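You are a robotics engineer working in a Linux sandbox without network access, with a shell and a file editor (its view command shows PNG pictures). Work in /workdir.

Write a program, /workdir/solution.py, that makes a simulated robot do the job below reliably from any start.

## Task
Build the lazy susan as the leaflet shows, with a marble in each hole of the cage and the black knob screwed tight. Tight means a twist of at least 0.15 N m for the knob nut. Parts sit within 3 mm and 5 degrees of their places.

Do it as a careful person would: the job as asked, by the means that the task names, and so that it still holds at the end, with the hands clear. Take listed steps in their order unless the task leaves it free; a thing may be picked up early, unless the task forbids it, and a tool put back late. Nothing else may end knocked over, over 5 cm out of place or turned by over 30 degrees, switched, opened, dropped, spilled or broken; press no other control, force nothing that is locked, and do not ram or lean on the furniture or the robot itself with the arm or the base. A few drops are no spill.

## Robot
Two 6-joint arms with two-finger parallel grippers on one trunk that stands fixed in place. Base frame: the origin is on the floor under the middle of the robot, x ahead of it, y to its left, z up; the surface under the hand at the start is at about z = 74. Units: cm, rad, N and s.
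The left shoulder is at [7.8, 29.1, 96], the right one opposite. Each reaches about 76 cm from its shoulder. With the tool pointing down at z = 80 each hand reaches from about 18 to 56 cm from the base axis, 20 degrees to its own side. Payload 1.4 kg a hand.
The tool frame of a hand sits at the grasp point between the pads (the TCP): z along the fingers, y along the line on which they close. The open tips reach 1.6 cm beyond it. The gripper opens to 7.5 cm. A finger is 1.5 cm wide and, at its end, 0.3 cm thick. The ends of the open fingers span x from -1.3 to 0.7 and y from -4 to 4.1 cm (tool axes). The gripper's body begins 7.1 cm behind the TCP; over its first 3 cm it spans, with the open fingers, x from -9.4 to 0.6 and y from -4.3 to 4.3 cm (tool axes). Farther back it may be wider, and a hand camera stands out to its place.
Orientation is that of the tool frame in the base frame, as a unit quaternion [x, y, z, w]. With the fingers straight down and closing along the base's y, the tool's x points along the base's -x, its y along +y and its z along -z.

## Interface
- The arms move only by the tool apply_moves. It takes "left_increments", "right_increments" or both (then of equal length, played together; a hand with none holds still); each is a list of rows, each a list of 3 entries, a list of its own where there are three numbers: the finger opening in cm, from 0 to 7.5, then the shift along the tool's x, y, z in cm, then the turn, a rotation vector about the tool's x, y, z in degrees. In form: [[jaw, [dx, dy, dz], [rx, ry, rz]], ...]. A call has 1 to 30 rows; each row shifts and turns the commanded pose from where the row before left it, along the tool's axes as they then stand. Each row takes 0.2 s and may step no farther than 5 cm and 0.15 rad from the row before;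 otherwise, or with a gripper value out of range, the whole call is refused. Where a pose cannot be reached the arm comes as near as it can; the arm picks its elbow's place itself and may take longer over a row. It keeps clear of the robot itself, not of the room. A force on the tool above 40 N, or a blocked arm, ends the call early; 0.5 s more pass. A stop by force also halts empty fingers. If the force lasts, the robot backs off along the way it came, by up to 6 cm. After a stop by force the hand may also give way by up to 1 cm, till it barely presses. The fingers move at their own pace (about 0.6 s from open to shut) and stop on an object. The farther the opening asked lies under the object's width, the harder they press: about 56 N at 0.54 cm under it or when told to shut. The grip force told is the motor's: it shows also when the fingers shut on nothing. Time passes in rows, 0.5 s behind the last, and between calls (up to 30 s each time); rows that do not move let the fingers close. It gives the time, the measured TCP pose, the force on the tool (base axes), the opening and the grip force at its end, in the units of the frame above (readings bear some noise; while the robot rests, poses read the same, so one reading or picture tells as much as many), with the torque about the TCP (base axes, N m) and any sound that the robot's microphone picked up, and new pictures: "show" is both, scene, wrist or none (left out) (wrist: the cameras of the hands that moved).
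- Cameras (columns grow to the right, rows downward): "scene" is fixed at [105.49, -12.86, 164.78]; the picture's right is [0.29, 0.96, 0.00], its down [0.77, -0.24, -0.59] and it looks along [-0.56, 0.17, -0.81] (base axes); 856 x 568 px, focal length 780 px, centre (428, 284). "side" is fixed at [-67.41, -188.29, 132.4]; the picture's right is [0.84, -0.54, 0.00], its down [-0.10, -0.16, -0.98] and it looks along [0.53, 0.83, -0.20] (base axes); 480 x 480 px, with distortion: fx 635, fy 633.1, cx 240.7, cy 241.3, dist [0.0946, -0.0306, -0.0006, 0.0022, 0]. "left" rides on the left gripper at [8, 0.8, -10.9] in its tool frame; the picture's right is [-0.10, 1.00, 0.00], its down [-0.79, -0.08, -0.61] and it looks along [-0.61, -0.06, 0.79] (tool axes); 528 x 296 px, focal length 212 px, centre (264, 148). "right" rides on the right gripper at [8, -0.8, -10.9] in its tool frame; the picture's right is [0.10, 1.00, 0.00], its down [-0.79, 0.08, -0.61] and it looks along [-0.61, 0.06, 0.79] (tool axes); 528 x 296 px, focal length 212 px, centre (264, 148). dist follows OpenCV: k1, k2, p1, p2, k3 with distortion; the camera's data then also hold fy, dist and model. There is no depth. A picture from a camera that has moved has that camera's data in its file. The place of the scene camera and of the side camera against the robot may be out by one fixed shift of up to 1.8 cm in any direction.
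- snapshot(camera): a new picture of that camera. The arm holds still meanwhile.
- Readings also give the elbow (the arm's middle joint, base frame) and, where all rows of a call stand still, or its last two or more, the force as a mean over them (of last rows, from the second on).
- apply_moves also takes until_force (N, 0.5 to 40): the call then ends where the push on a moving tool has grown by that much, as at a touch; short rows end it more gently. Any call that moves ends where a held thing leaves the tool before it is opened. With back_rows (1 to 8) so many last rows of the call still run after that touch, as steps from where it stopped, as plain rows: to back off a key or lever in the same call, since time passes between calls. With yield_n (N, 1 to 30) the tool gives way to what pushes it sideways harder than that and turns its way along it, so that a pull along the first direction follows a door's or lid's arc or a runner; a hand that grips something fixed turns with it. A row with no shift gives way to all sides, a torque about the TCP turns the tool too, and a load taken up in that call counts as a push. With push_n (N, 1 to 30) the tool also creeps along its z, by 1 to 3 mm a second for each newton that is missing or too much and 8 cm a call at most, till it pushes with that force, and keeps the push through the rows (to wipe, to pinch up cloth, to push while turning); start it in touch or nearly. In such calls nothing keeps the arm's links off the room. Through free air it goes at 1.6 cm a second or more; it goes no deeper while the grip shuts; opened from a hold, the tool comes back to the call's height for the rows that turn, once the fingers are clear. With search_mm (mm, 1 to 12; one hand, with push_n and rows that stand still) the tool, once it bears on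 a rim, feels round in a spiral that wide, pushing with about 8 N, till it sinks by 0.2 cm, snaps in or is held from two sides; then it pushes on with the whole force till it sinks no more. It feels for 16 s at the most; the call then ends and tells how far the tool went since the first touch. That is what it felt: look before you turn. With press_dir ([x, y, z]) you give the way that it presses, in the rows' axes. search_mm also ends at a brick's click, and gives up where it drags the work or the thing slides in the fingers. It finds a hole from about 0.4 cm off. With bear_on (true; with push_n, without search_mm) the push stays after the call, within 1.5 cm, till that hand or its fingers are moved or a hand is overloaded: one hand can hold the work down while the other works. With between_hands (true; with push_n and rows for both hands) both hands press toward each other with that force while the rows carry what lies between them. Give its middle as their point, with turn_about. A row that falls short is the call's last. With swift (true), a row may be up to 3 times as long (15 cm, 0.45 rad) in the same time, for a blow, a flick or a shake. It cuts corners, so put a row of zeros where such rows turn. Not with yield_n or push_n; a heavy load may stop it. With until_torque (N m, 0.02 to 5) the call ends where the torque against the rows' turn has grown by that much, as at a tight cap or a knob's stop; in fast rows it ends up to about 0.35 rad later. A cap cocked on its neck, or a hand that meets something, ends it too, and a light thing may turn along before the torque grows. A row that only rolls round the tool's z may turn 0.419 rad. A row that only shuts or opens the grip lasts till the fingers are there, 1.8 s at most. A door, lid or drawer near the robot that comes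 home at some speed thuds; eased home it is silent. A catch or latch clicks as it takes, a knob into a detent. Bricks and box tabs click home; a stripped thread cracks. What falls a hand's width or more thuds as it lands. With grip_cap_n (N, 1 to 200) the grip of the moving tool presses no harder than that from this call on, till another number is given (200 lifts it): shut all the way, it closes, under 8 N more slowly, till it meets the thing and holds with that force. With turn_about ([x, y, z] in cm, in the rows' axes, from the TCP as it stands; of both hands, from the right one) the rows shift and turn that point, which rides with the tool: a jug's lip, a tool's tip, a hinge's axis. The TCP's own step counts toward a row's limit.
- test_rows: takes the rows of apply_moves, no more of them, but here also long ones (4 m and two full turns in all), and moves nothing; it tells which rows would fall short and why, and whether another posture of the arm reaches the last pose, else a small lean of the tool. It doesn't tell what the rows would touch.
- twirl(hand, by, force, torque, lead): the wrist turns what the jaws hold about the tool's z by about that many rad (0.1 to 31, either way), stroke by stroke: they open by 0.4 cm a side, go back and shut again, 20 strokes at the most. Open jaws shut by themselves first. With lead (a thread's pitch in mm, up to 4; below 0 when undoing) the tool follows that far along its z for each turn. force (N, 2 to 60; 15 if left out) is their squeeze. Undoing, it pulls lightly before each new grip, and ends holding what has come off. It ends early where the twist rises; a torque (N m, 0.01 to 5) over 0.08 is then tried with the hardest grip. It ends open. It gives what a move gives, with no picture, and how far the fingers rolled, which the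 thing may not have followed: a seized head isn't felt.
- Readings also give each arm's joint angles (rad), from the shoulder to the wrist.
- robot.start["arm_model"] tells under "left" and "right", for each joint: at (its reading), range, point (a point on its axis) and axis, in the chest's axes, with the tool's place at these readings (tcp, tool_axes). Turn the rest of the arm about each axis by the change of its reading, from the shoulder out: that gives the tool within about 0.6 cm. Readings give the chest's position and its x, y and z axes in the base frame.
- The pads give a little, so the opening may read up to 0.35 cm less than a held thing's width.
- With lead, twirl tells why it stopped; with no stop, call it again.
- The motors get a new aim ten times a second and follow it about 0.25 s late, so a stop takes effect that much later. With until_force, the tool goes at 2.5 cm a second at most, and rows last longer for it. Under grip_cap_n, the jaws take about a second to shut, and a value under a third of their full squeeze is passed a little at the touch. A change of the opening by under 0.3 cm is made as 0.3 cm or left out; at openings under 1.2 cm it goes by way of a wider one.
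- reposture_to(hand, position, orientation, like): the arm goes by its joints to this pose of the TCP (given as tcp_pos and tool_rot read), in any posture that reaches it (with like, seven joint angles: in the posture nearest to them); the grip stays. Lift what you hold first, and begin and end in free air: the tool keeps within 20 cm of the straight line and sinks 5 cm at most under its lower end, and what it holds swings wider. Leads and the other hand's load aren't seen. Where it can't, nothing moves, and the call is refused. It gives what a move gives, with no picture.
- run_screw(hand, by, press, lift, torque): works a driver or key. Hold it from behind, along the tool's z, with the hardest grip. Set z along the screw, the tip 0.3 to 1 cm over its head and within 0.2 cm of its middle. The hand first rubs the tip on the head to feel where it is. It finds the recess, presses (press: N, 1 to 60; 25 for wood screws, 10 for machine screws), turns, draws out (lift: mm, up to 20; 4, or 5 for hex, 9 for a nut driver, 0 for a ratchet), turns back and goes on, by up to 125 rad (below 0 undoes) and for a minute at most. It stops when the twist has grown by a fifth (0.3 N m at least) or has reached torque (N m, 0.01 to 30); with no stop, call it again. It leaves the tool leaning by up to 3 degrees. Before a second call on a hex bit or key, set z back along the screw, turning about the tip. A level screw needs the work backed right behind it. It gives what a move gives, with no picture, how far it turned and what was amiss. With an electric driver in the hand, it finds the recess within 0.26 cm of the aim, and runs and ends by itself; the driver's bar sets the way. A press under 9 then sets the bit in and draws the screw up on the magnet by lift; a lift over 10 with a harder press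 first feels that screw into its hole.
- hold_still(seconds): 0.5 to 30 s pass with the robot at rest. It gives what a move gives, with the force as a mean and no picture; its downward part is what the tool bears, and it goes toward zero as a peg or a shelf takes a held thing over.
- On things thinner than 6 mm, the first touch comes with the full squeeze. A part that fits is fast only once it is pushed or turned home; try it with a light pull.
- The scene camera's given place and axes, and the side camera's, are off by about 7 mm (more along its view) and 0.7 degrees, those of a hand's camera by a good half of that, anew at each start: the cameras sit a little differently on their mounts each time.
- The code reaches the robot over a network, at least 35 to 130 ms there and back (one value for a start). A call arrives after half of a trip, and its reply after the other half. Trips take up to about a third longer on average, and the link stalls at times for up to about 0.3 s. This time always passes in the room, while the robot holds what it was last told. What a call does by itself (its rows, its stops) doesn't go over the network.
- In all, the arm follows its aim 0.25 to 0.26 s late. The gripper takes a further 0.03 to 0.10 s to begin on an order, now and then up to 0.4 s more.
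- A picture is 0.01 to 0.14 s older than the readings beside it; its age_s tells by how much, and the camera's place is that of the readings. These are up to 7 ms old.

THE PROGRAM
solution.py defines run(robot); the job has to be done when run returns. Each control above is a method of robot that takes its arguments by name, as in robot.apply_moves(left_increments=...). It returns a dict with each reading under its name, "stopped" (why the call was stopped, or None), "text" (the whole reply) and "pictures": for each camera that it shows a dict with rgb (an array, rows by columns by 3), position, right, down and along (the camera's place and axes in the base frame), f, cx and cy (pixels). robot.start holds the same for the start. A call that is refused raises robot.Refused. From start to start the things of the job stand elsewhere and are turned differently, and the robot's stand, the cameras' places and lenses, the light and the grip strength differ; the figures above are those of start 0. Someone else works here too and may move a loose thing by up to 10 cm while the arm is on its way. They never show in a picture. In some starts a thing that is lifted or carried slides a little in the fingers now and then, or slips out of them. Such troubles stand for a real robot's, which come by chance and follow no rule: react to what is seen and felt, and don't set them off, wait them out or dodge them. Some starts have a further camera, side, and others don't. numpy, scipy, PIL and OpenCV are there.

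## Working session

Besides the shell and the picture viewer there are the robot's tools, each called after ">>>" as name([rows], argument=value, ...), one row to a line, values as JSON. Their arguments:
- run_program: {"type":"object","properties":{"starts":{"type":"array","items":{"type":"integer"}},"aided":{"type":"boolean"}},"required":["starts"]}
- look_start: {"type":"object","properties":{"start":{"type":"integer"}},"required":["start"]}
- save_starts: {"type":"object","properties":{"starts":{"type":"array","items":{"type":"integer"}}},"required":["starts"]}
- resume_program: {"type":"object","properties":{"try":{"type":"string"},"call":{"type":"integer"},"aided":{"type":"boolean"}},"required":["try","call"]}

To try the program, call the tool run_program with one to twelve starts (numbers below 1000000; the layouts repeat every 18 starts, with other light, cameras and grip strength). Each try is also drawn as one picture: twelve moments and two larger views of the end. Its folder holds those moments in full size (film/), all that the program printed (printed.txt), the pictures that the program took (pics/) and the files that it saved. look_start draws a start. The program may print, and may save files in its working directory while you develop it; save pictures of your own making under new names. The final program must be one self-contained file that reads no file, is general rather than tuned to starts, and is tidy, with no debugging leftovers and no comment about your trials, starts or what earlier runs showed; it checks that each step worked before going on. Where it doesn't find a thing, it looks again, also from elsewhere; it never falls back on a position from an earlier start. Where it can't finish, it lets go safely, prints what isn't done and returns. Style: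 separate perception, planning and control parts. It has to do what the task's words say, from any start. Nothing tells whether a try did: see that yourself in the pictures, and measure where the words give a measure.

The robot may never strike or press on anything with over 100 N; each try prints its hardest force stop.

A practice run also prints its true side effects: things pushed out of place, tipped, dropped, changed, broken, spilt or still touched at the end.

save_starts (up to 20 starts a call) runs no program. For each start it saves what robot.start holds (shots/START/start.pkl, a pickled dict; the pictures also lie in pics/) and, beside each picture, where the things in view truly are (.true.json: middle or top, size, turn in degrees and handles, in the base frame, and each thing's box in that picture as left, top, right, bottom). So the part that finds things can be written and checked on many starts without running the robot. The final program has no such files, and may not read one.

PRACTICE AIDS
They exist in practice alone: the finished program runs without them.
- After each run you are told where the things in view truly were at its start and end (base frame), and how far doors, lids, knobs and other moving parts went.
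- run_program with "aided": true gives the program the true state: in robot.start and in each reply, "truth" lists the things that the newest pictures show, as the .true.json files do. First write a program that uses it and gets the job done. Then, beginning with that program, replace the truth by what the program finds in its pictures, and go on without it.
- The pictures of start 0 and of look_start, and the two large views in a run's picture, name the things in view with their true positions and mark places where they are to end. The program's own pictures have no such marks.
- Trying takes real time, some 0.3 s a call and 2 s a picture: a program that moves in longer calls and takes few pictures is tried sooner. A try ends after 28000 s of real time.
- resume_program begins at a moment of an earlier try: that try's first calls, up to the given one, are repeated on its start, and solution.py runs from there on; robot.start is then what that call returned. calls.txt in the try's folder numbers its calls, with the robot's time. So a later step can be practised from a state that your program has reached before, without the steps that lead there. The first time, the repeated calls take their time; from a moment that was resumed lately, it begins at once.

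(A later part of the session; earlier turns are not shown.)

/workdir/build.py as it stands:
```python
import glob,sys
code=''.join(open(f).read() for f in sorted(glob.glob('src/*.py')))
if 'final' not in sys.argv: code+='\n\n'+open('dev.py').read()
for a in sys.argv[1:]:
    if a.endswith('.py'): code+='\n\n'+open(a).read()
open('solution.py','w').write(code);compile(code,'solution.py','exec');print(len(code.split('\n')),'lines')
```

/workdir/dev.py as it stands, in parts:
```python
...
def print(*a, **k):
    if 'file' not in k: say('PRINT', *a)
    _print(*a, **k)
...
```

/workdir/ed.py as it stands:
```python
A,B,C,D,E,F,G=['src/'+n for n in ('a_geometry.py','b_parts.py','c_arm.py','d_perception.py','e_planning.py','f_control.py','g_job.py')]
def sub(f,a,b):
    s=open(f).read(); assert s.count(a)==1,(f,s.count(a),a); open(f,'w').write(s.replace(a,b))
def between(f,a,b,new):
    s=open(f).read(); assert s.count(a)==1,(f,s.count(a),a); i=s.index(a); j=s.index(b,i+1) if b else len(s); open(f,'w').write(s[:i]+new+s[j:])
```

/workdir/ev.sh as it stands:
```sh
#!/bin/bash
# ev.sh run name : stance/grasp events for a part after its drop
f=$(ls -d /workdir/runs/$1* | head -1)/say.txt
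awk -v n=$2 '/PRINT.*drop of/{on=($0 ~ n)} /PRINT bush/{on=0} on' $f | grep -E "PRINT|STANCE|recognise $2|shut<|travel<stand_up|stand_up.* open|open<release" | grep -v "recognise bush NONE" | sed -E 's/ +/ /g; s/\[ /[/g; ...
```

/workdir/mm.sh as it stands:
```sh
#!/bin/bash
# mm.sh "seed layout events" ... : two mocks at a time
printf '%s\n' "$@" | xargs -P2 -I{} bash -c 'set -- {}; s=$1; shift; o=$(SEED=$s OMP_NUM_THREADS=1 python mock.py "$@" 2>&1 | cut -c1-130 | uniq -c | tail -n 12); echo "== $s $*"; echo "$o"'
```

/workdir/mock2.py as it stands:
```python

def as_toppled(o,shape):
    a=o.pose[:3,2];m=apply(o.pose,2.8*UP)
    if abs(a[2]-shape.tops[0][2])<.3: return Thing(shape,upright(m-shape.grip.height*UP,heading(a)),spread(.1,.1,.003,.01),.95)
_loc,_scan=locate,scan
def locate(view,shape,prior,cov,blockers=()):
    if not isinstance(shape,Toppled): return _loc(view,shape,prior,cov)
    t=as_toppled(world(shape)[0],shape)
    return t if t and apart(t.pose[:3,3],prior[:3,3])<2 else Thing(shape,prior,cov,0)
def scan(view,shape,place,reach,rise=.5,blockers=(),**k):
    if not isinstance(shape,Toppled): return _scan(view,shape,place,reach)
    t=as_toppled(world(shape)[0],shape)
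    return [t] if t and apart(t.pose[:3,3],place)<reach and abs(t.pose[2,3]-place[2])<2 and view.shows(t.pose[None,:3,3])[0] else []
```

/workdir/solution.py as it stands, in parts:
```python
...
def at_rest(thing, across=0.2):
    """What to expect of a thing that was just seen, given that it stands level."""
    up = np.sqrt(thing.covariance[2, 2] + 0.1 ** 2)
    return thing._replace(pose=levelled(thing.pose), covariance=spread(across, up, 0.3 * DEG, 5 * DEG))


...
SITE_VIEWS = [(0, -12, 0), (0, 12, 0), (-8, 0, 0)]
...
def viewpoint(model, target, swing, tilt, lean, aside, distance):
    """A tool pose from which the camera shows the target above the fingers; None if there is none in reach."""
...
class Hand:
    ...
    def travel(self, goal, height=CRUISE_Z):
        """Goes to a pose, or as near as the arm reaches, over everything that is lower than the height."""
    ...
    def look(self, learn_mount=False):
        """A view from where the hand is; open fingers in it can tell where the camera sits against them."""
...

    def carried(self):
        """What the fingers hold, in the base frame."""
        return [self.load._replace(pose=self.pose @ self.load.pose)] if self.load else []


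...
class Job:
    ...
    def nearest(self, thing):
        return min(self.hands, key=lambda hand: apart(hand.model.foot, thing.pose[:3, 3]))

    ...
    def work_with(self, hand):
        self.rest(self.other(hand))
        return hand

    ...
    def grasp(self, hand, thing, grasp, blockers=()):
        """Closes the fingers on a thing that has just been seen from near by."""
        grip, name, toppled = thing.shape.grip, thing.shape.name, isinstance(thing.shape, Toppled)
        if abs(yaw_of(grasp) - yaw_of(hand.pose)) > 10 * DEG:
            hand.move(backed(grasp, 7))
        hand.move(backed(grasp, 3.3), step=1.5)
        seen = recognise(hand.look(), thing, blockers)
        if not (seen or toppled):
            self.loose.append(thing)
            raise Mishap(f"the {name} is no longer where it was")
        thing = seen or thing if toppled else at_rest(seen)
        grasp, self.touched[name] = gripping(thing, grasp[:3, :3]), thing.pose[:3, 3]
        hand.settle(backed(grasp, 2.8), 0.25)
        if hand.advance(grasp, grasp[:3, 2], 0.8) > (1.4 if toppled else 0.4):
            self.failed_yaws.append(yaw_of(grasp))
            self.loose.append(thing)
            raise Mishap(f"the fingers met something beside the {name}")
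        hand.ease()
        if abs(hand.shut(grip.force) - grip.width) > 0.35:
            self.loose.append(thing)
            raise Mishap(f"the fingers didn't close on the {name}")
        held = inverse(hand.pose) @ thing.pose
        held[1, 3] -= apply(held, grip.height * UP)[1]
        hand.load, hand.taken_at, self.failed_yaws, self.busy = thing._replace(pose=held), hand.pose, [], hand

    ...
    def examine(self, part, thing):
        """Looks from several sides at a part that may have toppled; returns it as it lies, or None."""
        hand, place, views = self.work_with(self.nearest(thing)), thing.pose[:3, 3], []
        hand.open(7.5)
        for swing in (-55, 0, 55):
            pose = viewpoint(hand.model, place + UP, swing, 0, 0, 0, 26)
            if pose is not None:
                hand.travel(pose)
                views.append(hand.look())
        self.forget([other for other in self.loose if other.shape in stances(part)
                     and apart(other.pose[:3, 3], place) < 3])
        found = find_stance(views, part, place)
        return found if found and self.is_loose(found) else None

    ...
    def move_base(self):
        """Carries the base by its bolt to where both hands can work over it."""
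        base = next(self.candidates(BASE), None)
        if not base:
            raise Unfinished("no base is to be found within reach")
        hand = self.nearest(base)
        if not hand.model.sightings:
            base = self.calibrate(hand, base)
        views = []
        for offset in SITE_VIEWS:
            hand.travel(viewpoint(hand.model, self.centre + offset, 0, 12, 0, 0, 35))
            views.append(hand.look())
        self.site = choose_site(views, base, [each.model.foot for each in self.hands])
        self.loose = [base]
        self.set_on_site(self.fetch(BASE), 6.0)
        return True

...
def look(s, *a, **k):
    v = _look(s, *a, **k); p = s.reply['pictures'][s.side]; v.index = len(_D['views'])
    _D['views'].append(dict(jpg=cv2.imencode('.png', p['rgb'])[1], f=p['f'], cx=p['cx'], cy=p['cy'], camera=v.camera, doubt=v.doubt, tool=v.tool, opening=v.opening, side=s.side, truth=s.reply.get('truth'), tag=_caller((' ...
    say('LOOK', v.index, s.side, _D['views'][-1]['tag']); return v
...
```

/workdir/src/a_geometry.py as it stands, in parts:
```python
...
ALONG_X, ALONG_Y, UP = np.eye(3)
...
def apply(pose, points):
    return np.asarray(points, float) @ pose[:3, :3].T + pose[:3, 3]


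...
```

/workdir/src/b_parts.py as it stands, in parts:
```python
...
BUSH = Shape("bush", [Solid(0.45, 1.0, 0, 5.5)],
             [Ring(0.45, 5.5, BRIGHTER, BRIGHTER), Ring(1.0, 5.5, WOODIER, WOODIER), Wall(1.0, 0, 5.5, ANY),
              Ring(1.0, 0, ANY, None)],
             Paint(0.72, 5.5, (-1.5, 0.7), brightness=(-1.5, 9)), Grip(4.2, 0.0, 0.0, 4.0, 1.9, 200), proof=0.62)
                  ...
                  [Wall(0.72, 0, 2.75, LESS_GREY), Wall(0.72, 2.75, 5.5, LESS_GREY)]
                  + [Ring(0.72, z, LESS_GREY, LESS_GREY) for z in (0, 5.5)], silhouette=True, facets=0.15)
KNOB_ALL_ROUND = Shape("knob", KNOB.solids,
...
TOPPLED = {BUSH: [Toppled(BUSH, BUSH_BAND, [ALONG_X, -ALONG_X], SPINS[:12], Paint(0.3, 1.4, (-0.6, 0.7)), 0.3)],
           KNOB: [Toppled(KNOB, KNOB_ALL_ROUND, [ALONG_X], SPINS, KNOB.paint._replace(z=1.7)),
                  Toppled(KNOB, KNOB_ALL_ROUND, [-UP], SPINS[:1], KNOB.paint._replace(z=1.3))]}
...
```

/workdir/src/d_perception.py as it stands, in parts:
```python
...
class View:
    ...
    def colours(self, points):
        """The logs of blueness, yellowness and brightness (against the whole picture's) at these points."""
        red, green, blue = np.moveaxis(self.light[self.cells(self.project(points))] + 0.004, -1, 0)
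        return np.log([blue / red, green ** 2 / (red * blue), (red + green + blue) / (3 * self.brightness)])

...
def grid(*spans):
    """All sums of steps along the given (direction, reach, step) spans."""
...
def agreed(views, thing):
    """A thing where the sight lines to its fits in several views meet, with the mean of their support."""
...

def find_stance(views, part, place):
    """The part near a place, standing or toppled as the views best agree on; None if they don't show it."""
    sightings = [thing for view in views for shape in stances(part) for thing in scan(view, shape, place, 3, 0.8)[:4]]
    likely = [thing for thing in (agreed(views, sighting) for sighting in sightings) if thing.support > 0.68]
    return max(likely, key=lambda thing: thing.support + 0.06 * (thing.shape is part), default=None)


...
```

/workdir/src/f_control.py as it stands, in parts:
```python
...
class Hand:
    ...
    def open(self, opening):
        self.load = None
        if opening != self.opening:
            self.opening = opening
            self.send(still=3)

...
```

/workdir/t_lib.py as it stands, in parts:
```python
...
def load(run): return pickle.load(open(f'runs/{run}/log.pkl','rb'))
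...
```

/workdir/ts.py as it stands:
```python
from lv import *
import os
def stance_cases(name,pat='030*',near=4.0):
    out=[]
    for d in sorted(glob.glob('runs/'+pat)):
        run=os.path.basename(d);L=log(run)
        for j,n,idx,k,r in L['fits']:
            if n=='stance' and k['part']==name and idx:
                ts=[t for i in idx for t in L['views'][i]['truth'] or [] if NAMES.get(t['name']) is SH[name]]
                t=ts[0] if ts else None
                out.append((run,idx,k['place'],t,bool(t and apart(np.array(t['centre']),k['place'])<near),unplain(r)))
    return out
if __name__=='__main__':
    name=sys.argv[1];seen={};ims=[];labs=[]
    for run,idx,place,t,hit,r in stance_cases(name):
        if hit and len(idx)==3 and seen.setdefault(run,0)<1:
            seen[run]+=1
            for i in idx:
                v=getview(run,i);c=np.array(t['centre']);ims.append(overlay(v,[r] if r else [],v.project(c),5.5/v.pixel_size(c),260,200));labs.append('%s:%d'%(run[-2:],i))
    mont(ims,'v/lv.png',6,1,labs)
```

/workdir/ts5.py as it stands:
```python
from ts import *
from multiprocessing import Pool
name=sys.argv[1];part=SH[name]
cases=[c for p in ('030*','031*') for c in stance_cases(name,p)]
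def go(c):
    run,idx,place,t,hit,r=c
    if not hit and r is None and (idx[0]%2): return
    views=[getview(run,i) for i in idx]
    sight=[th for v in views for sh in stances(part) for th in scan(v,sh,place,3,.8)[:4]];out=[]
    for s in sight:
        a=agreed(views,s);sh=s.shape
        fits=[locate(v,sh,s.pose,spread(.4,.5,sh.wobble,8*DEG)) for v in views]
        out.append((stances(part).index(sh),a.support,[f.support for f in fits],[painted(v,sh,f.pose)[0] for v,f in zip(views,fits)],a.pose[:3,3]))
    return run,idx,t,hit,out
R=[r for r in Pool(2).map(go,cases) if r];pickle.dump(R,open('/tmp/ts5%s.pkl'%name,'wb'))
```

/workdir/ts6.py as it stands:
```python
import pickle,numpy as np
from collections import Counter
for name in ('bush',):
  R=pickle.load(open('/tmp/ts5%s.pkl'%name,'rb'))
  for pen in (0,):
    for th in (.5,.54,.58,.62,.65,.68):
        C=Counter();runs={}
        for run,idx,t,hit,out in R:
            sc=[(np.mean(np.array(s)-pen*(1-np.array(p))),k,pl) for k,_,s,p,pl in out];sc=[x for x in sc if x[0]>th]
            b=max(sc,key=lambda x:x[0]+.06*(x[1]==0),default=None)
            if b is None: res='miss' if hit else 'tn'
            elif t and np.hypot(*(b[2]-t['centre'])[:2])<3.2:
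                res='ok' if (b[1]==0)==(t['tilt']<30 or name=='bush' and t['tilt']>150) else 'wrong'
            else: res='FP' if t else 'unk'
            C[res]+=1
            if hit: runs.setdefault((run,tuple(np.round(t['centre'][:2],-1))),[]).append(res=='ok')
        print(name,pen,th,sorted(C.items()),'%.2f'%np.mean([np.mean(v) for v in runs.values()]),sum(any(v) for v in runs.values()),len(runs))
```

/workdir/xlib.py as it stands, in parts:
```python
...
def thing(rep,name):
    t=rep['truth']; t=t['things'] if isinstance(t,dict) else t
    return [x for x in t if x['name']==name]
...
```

```bash
cd /workdir; for v in "0.33, -0.01, -0.4" "0.2, -0.01, -0.24"; do sed "s/Ring(0.72, z, LESS_GREY, LESS_GREY)/Ring(0.72, z, ($v), ($v))/" /tmp/b0.py > src/b_parts.py; python build.py >/dev/null; echo $v; OMP_NUM_THREADS=1 python ts5.py bush; python ts6.py; done; cp /tmp/b0.py src/b_parts.py; python build.py
cat > ts7.py <<'EOF'
import pickle,numpy as np
R=pickle.load(open('/tmp/ts4.pkl','rb'))
T=[r for r in R if r[3] and r[2] and 60<r[2]<130];F=[r for r in R if r[3] and r[2] is False]
for th in (.55,.6,.64,.68):
  for c in (0,.4,.45,.5,.55):
    ok=lambda r: r[3]>th and r[4].mean(0)[4:].mean()>c and r[4].mean(0)[1]>-.62
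    print(th,c,sum(map(ok,T)),len(T),sum(map(ok,F)),len(F),end=' | ')
  print()
EOF
python ts7.py
```

```text
0.33, -0.01, -0.4
bush 0 0.5 [('FP', 27), ('miss', 4), ('ok', 76), ('tn', 116), ('unk', 1)] 0.95 31 32
bush 0 0.54 [('FP', 26), ('miss', 4), ('ok', 76), ('tn', 117), ('unk', 1)] 0.95 31 32
bush 0 0.58 [('FP', 22), ('miss', 8), ('ok', 72), ('tn', 121), ('unk', 1)] 0.93 31 32
bush 0 0.62 [('FP', 15), ('miss', 13), ('ok', 67), ('tn', 128), ('unk', 1)] 0.90 30 32
bush 0 0.65 [('FP', 5), ('miss', 15), ('ok', 64), ('tn', 139), ('unk', 1)] 0.89 30 32
bush 0 0.68 [('FP', 3), ('miss', 17), ('ok', 62), ('tn', 141), ('unk', 1)] 0.83 28 32
0.2, -0.01, -0.24
bush 0 0.5 [('FP', 10), ('miss', 12), ('ok', 67), ('tn', 134), ('unk', 1)] 0.89 30 32
bush 0 0.54 [('FP', 10), ('miss', 16), ('ok', 63), ('tn', 134), ('unk', 1)] 0.87 30 32
bush 0 0.58 [('FP', 7), ('miss', 17), ('ok', 62), ('tn', 137), ('unk', 1)] 0.85 29 32
bush 0 0.62 [('FP', 3), ('miss', 20), ('ok', 59), ('tn', 141), ('unk', 1)] 0.81 28 32
bush 0 0.65 [('FP', 2), ('miss', 21), ('ok', 58), ('tn', 142), ('unk', 1)] 0.80 28 32
bush 0 0.68 [('miss', 26), ('ok', 53), ('tn', 144), ('unk', 1)] 0.76 26 32
1980 lines
0.55 0 69 69 24 41 | 0.55 0.4 68 69 8 41 | 0.55 0.45 67 69 5 41 | 0.55 0.5 66 69 4 41 | 0.55 0.55 61 69 3 41 | 
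0.6 0 67 69 18 41 | 0.6 0.4 67 69 6 41 | 0.6 0.45 66 69 4 41 | 0.6 0.5 65 69 3 41 | 0.6 0.55 60 69 2 41 | 
0.64 0 64 69 15 41 | 0.64 0.4 64 69 6 41 | 0.64 0.45 63 69 4 41 | 0.64 0.5 62 69 3 41 | 0.64 0.55 58 69 2 41 | 
0.68 0 63 69 13 41 | 0.68 0.4 63 69 5 41 | 0.68 0.45 62 69 3 41 | 0.68 0.5 61 69 2 41 | 0.68 0.55 57 69 2 41 | 
```

```bash
cd /workdir; python - <<'EOF'
from ed import *
sub(D,'''def find_stance(views, part, place):''','''def stands_out(views, thing):
    """Whether a lying bush's grey stops at its ends, unlike the shade along a tray's wall; other things pass."""
    if thing.shape not in TOPPLED[BUSH]:
        return True
    band = apply(thing.pose, grid((ALONG_X, 2.2, 0.2), (ALONG_Y, 0.3, 0.3)) + 1.35 * UP)
    beyond = apply(thing.pose, [[side * x, 0, 0.8] for side in (-1, 1) for x in (3.5, 3.8, 4.1)])
    return np.mean([np.median(view.colours(band)[0]) - view.colours(beyond)[0].mean() for view in views]) > 0.45


def find_stance(views, part, place):''')
sub(D,'''    likely = [thing for thing in (agreed(views, sighting) for sighting in sightings) if thing.support > 0.68]
''','''    things = [agreed(views, sighting) for sighting in sightings]
    likely = [thing for thing in things if thing.support > 0.62 and stands_out(views, thing)]
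''')
EOF
python build.py; sed -i 's/\[painted(v,sh,f.pose)\[0\] for v,f in zip(views,fits)\]/[stands_out(views,a)]*len(fits)/' ts5.py;  sed -i "s/for pen in (0,):/for pen in (1,):/" ts6.py; OMP_NUM_THREADS=1 python ts5.py bush; python ts6.py; ./ev.sh 031_start3009 bush 16; ./ev.sh 031_start3008 bush 24 | grep -v NONE
```

```text
1990 lines
bush 1 0.5 [('FP', 14), ('miss', 3), ('ok', 77), ('tn', 129), ('unk', 1)] 0.98 32 32
bush 1 0.54 [('FP', 11), ('miss', 3), ('ok', 77), ('tn', 132), ('unk', 1)] 0.98 32 32
bush 1 0.58 [('FP', 8), ('miss', 3), ('ok', 77), ('tn', 135), ('unk', 1)] 0.98 32 32
bush 1 0.62 [('FP', 6), ('miss', 7), ('ok', 73), ('tn', 137), ('unk', 1)] 0.95 32 32
bush 1 0.65 [('FP', 5), ('miss', 7), ('ok', 73), ('tn', 138), ('unk', 1)] 0.95 32 32
bush 1 0.68 [('FP', 4), ('miss', 9), ('ok', 71), ('tn', 139), ('unk', 1)] 0.93 31 32
c131 PRINT provoked drop of bush.
c156 STANCE [53, 54, 55] bush at [32.06 -9. 75.85] NONE true [40.5, -14.6, 75.9] tilt 111
c162 STANCE [56, 57, 58] bush at [38.97 -16.08 76.03] 1 [39.58 -14.87 75.01] hd 12 lean 4 sup 0.88 true [40.5, -14.6, 75.9] tilt 111
c164 . r travel<stand_up n 22 p [34.48 -15.93 82.06] yt 13 40 w 5.49 
c166 59 recognise bush~9 [40.15 -15.03 75.56] sup 0.66 err [-0.34 -0.45 0.66] tilt 111/1.3
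c172 . r shut<grasp<pick_up n 3 p [39.49 -15.14 77.26] yt 11 41 w 1.85 
c174 . r travel<stand_up n 17 p [28.55 -3.82 89.16] yt 50 8 w 1.84 
c175 . r travel<stand_up n 18 p [30.3 -8.2 82.2] yt -40 48 w 0.0 stopped in row 18 (right hand): the held thing left the tool; the commanded pose is n
c175 PRINT the bush slipped out of the fingers.
c192 STANCE [62, 63, 64] bush at [45.91 -32.62 74.52] NONE true [28.2, -5.7, 77.0] tilt 90
c198 STANCE [65, 66, 67] bush at [44.21 -14.35 76.12] 1 [43.26 -16.02 74.39] hd 91 lean 3 sup 0.71 true [28.2, -5.7, 77.0] tilt 90
c200 . r travel<stand_up n 8 p [43.36 -12.71 82.77] yt 87 23 w 5.5 
c212 . r shut<grasp<pick_up n 3 p [42.91 -16.02 76.7] yt 86 25 w 0.57 
c212 PRINT the fingers didn't close on the bush.
c229 STANCE [71, 72, 73] bush at [57.68 -26.37 74.29] NONE true [28.2, -5.7, 77.0] tilt 90
c233 STANCE [74, 75] bush at [59.16 -13.61 74.53] NONE true [28.2, -5.7, 77.0] tilt 90
c131 PRINT provoked drop of bush.
c205 STANCE [75, 76, 77] bush at [42.3 -17. 76.4] 1 [42.94 -18.21 74.71] hd 114 lean 3 sup 0.86 true [42.9, -18.9, 75.8] tilt 72
c207 . r travel<stand_up n 23 p [41.14 -14.1 82.79] yt -65 32 w 5.44 
c215 . r shut<grasp<pick_up n 3 p [42.84 -17.69 76.47] yt -68 32 w 0.0 
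c215 PRINT the fingers didn't close on the bush.
c277 STANCE [103, 104, 105] bush at [49.57 -11.08 74.36] 1 [49.9 -10.88 74.41] hd 140 lean 1 sup 0.95 true [49.8, -11.3, 75.0] tilt 90
c279 . r travel<stand_up n 21 p [46.44 -7.98 82.1] yt -41 31 w 5.5 
c281 106 recognise bush~141 [49.6 -10.57 74.39] sup 0.93 err [-0.19 0.74 0.39] tilt 90/0.6
c288 . r shut<grasp<pick_up n 3 p [49.27 -10.17 76.1] yt -43 32 w 1.82 
c290 . r travel<stand_up n 18 p [28. -4.89 90.39] yt 50 8 w 1.82 
c291 . r travel<stand_up n 16 p [35.78 -4.04 80.4] yt 125 32 w 1.82 
```

```bash
cd /workdir; python - <<'EOF'
from ed import *
sub(D,"thing.support > 0.62 and stands_out","thing.support > 0.6 and stands_out")
sub(G,"thing = seen or thing if toppled else at_rest(seen)","thing = (seen or thing) if toppled else at_rest(seen)")
sub(G,'''        views = []
        for offset in SITE_VIEWS:
            hand.travel(viewpoint(hand.model, self.centre + offset, 0, 12, 0, 0, 35))
            views.append(hand.look())
''','''        views = hand.look_from(viewpoint(hand.model, self.centre + offset, 0, 12, 0, 0, 35) for offset in SITE_VIEWS)
''')
sub(G,'''        hand, place, views = self.work_with(self.nearest(thing)), thing.pose[:3, 3], []
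        hand.open(7.5)
        for swing in (-55, 0, 55):
            pose = viewpoint(hand.model, place + UP, swing, 0, 0, 0, 26)
            if pose is not None:
                hand.travel(pose)
                views.append(hand.look())
''','''        hand, place = self.work_with(self.nearest(thing)), thing.pose[:3, 3]
        hand.open(7.5)
        views = hand.look_from(viewpoint(hand.model, place + UP, swing, 0, 0, 0, 26) for swing in (-55, 0, 55))
''')
sub(F,'''    def carried(self):''','''    def look_from(self, poses):
        """Views from each of these poses; None stands for one that is out of reach."""
        views = []
        for pose in poses:
            if pose is not None:
                self.travel(pose)
                views.append(self.look())
        return views

    def carried(self):''')
EOF
python build.py; ./mm.sh "1 0 slip:knob:lying" "2 5 slip:bush:lying" "3 7 slip:marble move:3:6:5" "4 9 slip:top" ; python build.py final; awk 'length>120' solution.py; python -m pyflakes solution.py 2>&1 | head; grep -n -i -E "trial|start [0-9]|run [0-9]|debug|pickle|open\(['\"]" solution.py; cp solution.py final_a.py; rm -rf src_031; cp -r src src_031
```

```text
1992 lines
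== 2 5 slip:bush:lying
      1   [slip] bush [ 62.51 -45.    74.  ]
      1 Trying again: the bush slipped out of the fingers.
      1 Stopped: no bush is to be found within reach. Not done: the bush on the bolt, the cage on the bush, a marble in each hole, the top
      1 t 298 calls 177 on: [] base [29.97 -6.02 74.  ] turn 0
== 1 0 slip:knob:lying
      1   [slip] knob [ 41.1  -34.51  74.  ]
      1 Trying again: the knob slipped out of the fingers.
      1   [grip lying] skew 0.00 yaw 18 tilt -17
      1   [set down] knob [ 3.64 -0.16  5.7 ] [ 0.78 -0.63 -0.01]
      1   [grip lying] skew -0.03 yaw 139 tilt 32
      1   [set down] knob [-5.96 -1.88  5.4 ] [0.02 0.01 1.  ]
      1 The lazy susan is built.
      1 t 1119 calls 767 on: ['bu', 'ca', 'ma', 'ma', 'ma', 'ma', 'ma', 'ma', 'to', 'wa', 'kn'] base [29.98  0.02 74.  ] turn 2330
== 3 7 slip:marble move:3:6:5
      1   [slip] marble [ 47.5 -13.   74. ]
      1 Trying again: the marble slipped out of the fingers.
      1   [moved] [35.98  4.94 74.  ]
      1 Trying again: the cage has turned since its marbles were counted.
      1   [set down] marble [ 20.51 -24.58   0.67] [-0. -0.  1.]
      1 Stopped: 5 attempts weren't enough. Not done: the knob screwed tight.
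      1 t 1183 calls 805 on: ['bu', 'ca', 'ma', 'ma', 'ma', 'ma', 'ma', 'ma', 'to', 'wa', 'kn'] base [29.99 -0.02 74.  ] turn 2354
== 4 9 slip:top
      1   [slip] top [51.56 24.26 74.  ]
      1 Trying again: the top slipped out of the fingers.
      1 The lazy susan is built.
      1 t 1037 calls 702 on: ['bu', 'ca', 'ma', 'ma', 'ma', 'ma', 'ma', 'ma', 'to', 'wa', 'kn'] base [29.97 -1.55 74.  ] turn 2330
1908 lines
python3.13: No module named pyflakes
```

```bash
cd /workdir; grep -n -E "^def |^class |^[A-Za-z_.]+ ?= ?[a-z_]+$|globals|S\.[a-z_]+ ?=" mock.py | head -50; grep -n "agreed\|find_stance\|colours" mock.py | cut -c1-220
```

```text
9:class O:
13:def shift_base(G):
16:class Robot:
81:def world(shape): return [o for o in W if o.shape.name==shape.name or (shape.name=='stack' and o is base)]
82:def locate(view,shape,prior,cov,blockers=()):
88:def refine(view,shape,pose,prior,cov,*a): return locate(view,shape,pose,cov)
89:def match(view,shape,pose,shifts,*a): return np.array([np.cos(6*(heading(pose[:3,0])-heading(base.pose[:3,0])))])
90:def painted(*a): return [True]
91:def scan(view,shape,place,reach,rise=.5,blockers=(),**k):
96:def real_once(view,shape,place,reach):
98:def filled_holes(view,stack,before): return [h for h in HOLES if any(apart(apply(stack.pose,[*h,0]),o.pose[:3,3])<.8 for o in world(MARBLE))]
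```

```bash
cd /workdir; sed -i 's/^def painted(\*a): return \[True\]/def painted(*a): return [True]\ndef stands_out(*a): return True/' mock.py; sed -n 9,80p mock.py | cut -c1-260; sed -n 98,115p mock.py | cut -c1-260
```

```text
class O:
    def __init__(s,shape,pose): s.shape,s.pose,s.on=shape,pose,False
W=[O(NM[t['name']],upright(np.array(t['centre'])-[0,0,NM[t['name']].height/2],t['yaw']*DEG)) for t in T if t['name'] in NM]
base=[o for o in W if o.shape is BASE][0];rng=np.random.default_rng(int(os.environ.get('SEED',0)))
def shift_base(G):
    for o in W:
        if o is base or o.on: o.pose=G@o.pose
class Robot:
    Refused=type('Refused',(Exception,),{})
    def __init__(s):
        s.start=start;s.rep=dict(start);s.h={};s.t=0;s.n=0;s.turn=0
        for side in ('left','right'):
            P=make_pose(start[side+'_tcp_pos'],Rotation.from_quat(start[side+'_tool_rot']).as_matrix())
            s.h[side]=dict(cmd=P,P=P,M=ArmModel(start,side,np.eye(4)),q=np.array(start[side+'_joint angles'])[JOINTS],o=None,w=7.5)
    def floor(s,o,P):
        d=apart(P[:3,3],base.pose[:3,3]);b=base.pose[2,3]
        if o is base: return 74
        if o.shape is MARBLE or lean_of(P)>.5: return -99
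        if 3<d<9: return b+(5.4 if any(x.on and x.shape is TOP for x in W) else 2)
        if d<0.15 or (d<.5 and o.pose[2,3]<b+ENTRIES[o.shape]-.1): return b+(9.15-s.turn/360*.125 if o.shape is KNOB else SEATS[o.shape])
        return b+ENTRIES[o.shape] if d<1.6 else 74
    def apply_moves(s,show=None,**kw):
        side='left' if 'left_increments' in kw else 'right';h=s.h[side];rows=kw[side+'_increments'];assert 0<len(rows)<=30
        text='';stop=None;F=0;Tz=.08;s.n+=1
        for jaw,d,r in rows:
            assert 0<=jaw<=7.5 and np.linalg.norm(d)<=5 and np.linalg.norm(r)*DEG<=.15,(jaw,d,r)
            h['cmd']=h['cmd']@make_pose(d,rotation(np.array(r)*DEG));s.t+=.2;P=h['cmd'];o=h['o']
            if o:
                Q=P@h['rel'];pen=max(s.floor(o,Q)-Q[2,3],0);F=30*pen;P=raised(P,pen)
            q=h['M'].solve(P,h['q'])
            if q is None or not h['M'].clears_body(moved(P,[1.5,0,0])): text='out of reach';continue
            if o:
                if o is base: shift_base(P@h['rel']@np.linalg.inv(o.pose))
                else: o.pose=P@h['rel']
                if o.shape is KNOB and apart(o.pose[:3,3],base.pose[:3,3])<.5 and o.pose[2,3]<83.3: s.turn+=(yaw_of(h['P'])-yaw_of(P))/DEG;Tz=.08+max(s.turn-2300,0)*.012
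                for e in EV:
                    if e[0]=='slip' and e[1]==o.shape.name and o.pose[2,3]>(78 if o is base else 84):
                        e[0]='done';h['o']=None;h['w']=0;stop='left the tool';p=np.r_[o.pose[:2,3]+[-3,2],74];o.pose=upright(p);print('  [slip]',o.shape.name,p)
                        if e[2:]==['lying']: o.pose=make_pose(p+[0,0,1.0 if o.shape is BUSH else 1.73],rotation(rng.uniform(-3,3)*UP)@rotation([0,90*DEG,0]))
                        if e[2:]==['upside']: o.pose=make_pose(p+[0,0,o.shape.height],rotation([0,np.pi,0]))
            h['P'],h['q']=P,q
            if jaw>0:
                if h['o']: s.drop(h['o'])
                h['o']=None;h['w']=jaw
            elif not h['o'] and h['w']>0:
                def dist(o):
                    ax=apply(inverse(P)@o.pose,np.linspace(0,o.shape.height,20)[:,None]*UP);return np.linalg.norm(ax-[0,0,.7],axis=1).min()+.3*o.on*(o.shape is not KNOB)+.1*(o is base)
                o=min(W,key=dist);h['w']=0
                if dist(o)<1.0 and abs(o.pose[2,2])<.3:
                    a=o.pose[:3,2];y=P[:3,1];m=apply(o.pose,2.8*UP);n=unit(a-(a@y)*y);o.pose=make_pose(m)@make_pose(0,rotation(unit(np.cross(a,n))*np.arccos(min(1,a@n))))@make_pose(-m)@o.pose;print('  [grip lying] skew %.2f yaw %.0f tilt %.0f'%(a@y,yaw_of(P)/D
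                if dist(o)<1.0: h['o'],h['rel'],h['w']=o,inverse(P)@o.pose,o.shape.grip.width;o.on=False
            if stop or Tz>.4 and 'until_torque' in kw: stop=stop or 'torque';break
        if stop or text: h['cmd']=h['P']
        for e in EV:
            if e[0]=='move' and sum(o.on for o in W)>=int(e[1]) and base.pose[0,3]<40 and len(rows)>8 and h['o'] is not base and (len(e)<5 or h['o']):
                e[0]='done';shift_base(make_pose([float(e[2]),float(e[3]),0]));print('  [moved]',base.pose[:3,3])
        s.t+=.5;q=h['q'];s.rep=dict(s.rep,stopped=stop,text=text,time_s=s.t)
        s.rep.update({side+'_tcp_pos':h['P'][:3,3],side+'_tool_rot':Rotation.from_matrix(h['P'][:3,:3]).as_quat(),side+'_joint angles':np.insert(q,2,0),side+'_grip_width':h['w'],side+'_ft_force':[0,0,F],side+'_torque':[0,0,Tz]})
        return s.rep
    def drop(s,o):
        b=base.pose
        if o is base: return
        if o.shape is MARBLE:
            for hole in HOLES:
                if apart(apply(b,[*hole,0]),o.pose[:3,3])<.7: o.pose=b@make_pose([*hole,2]);o.on=True;return
        elif apart(o.pose[:3,3],b[:3,3])<.5: o.on=True;o.pose[:2,3]=b[:2,3];return
        if o.shape is BUSH and lean_of(o.pose)>2.9: o.pose=o.pose@make_pose(5.5*UP,rotation([np.pi,0,0]))
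        z=74+((5.4 if any(x.on and x.shape is TOP for x in W) else 2) if apart(o.pose[:3,3],b[:3,3])<9.5 else 0)
        print('  [set down]',o.shape.name,o.pose[:3,3]-b[:3,3],o.pose[:3,2])
        o.pose=upright(np.r_[o.pose[:2,3],z]) if lean_of(o.pose)<.2 else make_pose(np.r_[o.pose[:2,3],z+o.shape.radius],o.pose[:3,:3])
R=Robot()
real_scan,real_locate=scan,locate
    sh=_real.get(shape.name.upper()) or _real['assembly']([]);return _real['scan'](view,sh,place,12)
def filled_holes(view,stack,before): return [h for h in HOLES if any(apart(apply(stack.pose,[*h,0]),o.pose[:3,3])<.8 for o in world(MARBLE))]
if os.path.exists('mock2.py'): exec(open('mock2.py').read())
run(R)
print('t %.0f calls %d'%(R.t,R.n),'on:',[o.shape.name[:2] for o in W if o.on],'base',base.pose[:3,3],'turn %.0f'%R.turn)
```

```bash
cd /workdir; python build.py >/dev/null; cat mock2.py | head -20 | cut -c1-200; sed -n 81,97p mock.py | cut -c1-250; sed 's/^run(R)/_op=Job.on_post\ndef _o(s,v,p):\n    r=_op(s,v,p)\n    if p is KNOB: print("ONPOST",r and r.pose[:3,3],s.stack.pose[:3,3],[o.pose[:3,3] for o in world(KNOB)],lean_of(base.pose))\n    return r\nJob.on_post=_o\nrun(R)/' mock.py > /tmp/mockd.py; cp /tmp/mockd.py mockd.py; SEED=3 python mockd.py 7 slip:marble move:3:6:5 | tail -n 12 | head -5; rm mockd.py
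```

```text
def as_toppled(o,shape):
    a=o.pose[:3,2];m=apply(o.pose,2.8*UP)
    if abs(a[2]-shape.tops[0][2])<.3: return Thing(shape,upright(m-shape.grip.height*UP,heading(a)),spread(.1,.1,.003,.01),.95)
_loc,_scan=locate,scan
def locate(view,shape,prior,cov,blockers=()):
    if not isinstance(shape,Toppled): return _loc(view,shape,prior,cov)
    t=as_toppled(world(shape)[0],shape)
    return t if t and apart(t.pose[:3,3],prior[:3,3])<2 else Thing(shape,prior,cov,0)
def scan(view,shape,place,reach,rise=.5,blockers=(),**k):
    if not isinstance(shape,Toppled): return _scan(view,shape,place,reach)
    t=as_toppled(world(shape)[0],shape)
    return [t] if t and apart(t.pose[:3,3],place)<reach and abs(t.pose[2,3]-place[2])<2 and view.shows(t.pose[None,:3,3])[0] else []
def world(shape): return [o for o in W if o.shape.name==shape.name or (shape.name=='stack' and o is base)]
def locate(view,shape,prior,cov,blockers=()):
    if not isinstance(shape,Shape): return Thing(shape,prior,cov,0)
    o=min(world(shape),key=lambda o:np.linalg.norm(o.pose[:3,3]-prior[:3,3]))
    tilt=np.cross(prior[:3,2],o.pose[:3,2]);ok=np.linalg.norm(o.pose[:3,3]-prior[:3,3])<1.8 and (prior[:3,2]@o.pose[:3,2]>.9 or shape is MARBLE)
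    P=moved(make_pose(o.pose[:3,3],prior[:3,:3]),rng.normal(0,.04,3),tilt)
    return Thing(shape,P,spread(.03,.03,.003,.01),.95) if ok else Thing(shape,prior,cov,0)
def refine(view,shape,pose,prior,cov,*a): return locate(view,shape,pose,cov)
def match(view,shape,pose,shifts,*a): return np.array([np.cos(6*(heading(pose[:3,0])-heading(base.pose[:3,0])))])
def painted(*a): return [True]
def stands_out(*a): return True
def scan(view,shape,place,reach,rise=.5,blockers=(),**k):
    if not hasattr(scan,shape.name): setattr(scan,shape.name,real_once(view,shape,place,reach))
    return [Thing(shape,o.pose.copy(),spread(.2,.2,.003,.01),.95) for o in world(shape) if apart(o.pose[:3,3],place)<reach and lean_of(o.pose)<.2 and abs(o.pose[2,3]-place[2])<2 and view.shows(o.pose[None,:3,3])[0]]
_real={}
exec(open('solution.py').read().split('# ---- development hooks')[0],_real)
def real_once(view,shape,place,reach):
  [set down] marble [ 20.51 -24.58   0.67] [-0. -0.  1.]
ONPOST [30.    0.02 82.96] [29.96 -0.11 73.98] [array([29.99, -0.02, 82.92])] 0.00178719097358713
ONPOST [30.02  0.01 82.95] [29.94  0.02 73.99] [array([29.99, -0.02, 82.92])] 0.00178719097358713
ONPOST [29.97  0.01 82.89] [29.97 -0.05 73.97] [array([29.99, -0.02, 82.92])] 0.00178719097358713
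ONPOST [29.92  0.02 82.98] [29.93 -0.01 74.03] [array([29.99, -0.02, 82.92])] 0.00178719097358713
```

```bash
cd /workdir; ./mm.sh "2 5 slip:bush:lying"; rm -f say.txt log.pkl; python build.py final; cmp solution.py final_a.py
```

```text
== 2 5 slip:bush:lying
      1   [slip] bush [ 62.51 -45.    74.  ]
      1 Trying again: the bush slipped out of the fingers.
      1   [grip lying] skew -0.57 yaw 24 tilt 40
      1   [set down] bush [-0.2  -6.25  2.  ] [0.02 0.01 1.  ]
      1 The lazy susan is built.
      1 t 1105 calls 753 on: ['bu', 'ca', 'ma', 'ma', 'ma', 'ma', 'ma', 'ma', 'to', 'wa', 'kn'] base [29.97 -6.02 74.  ] turn 2330
1908 lines
```

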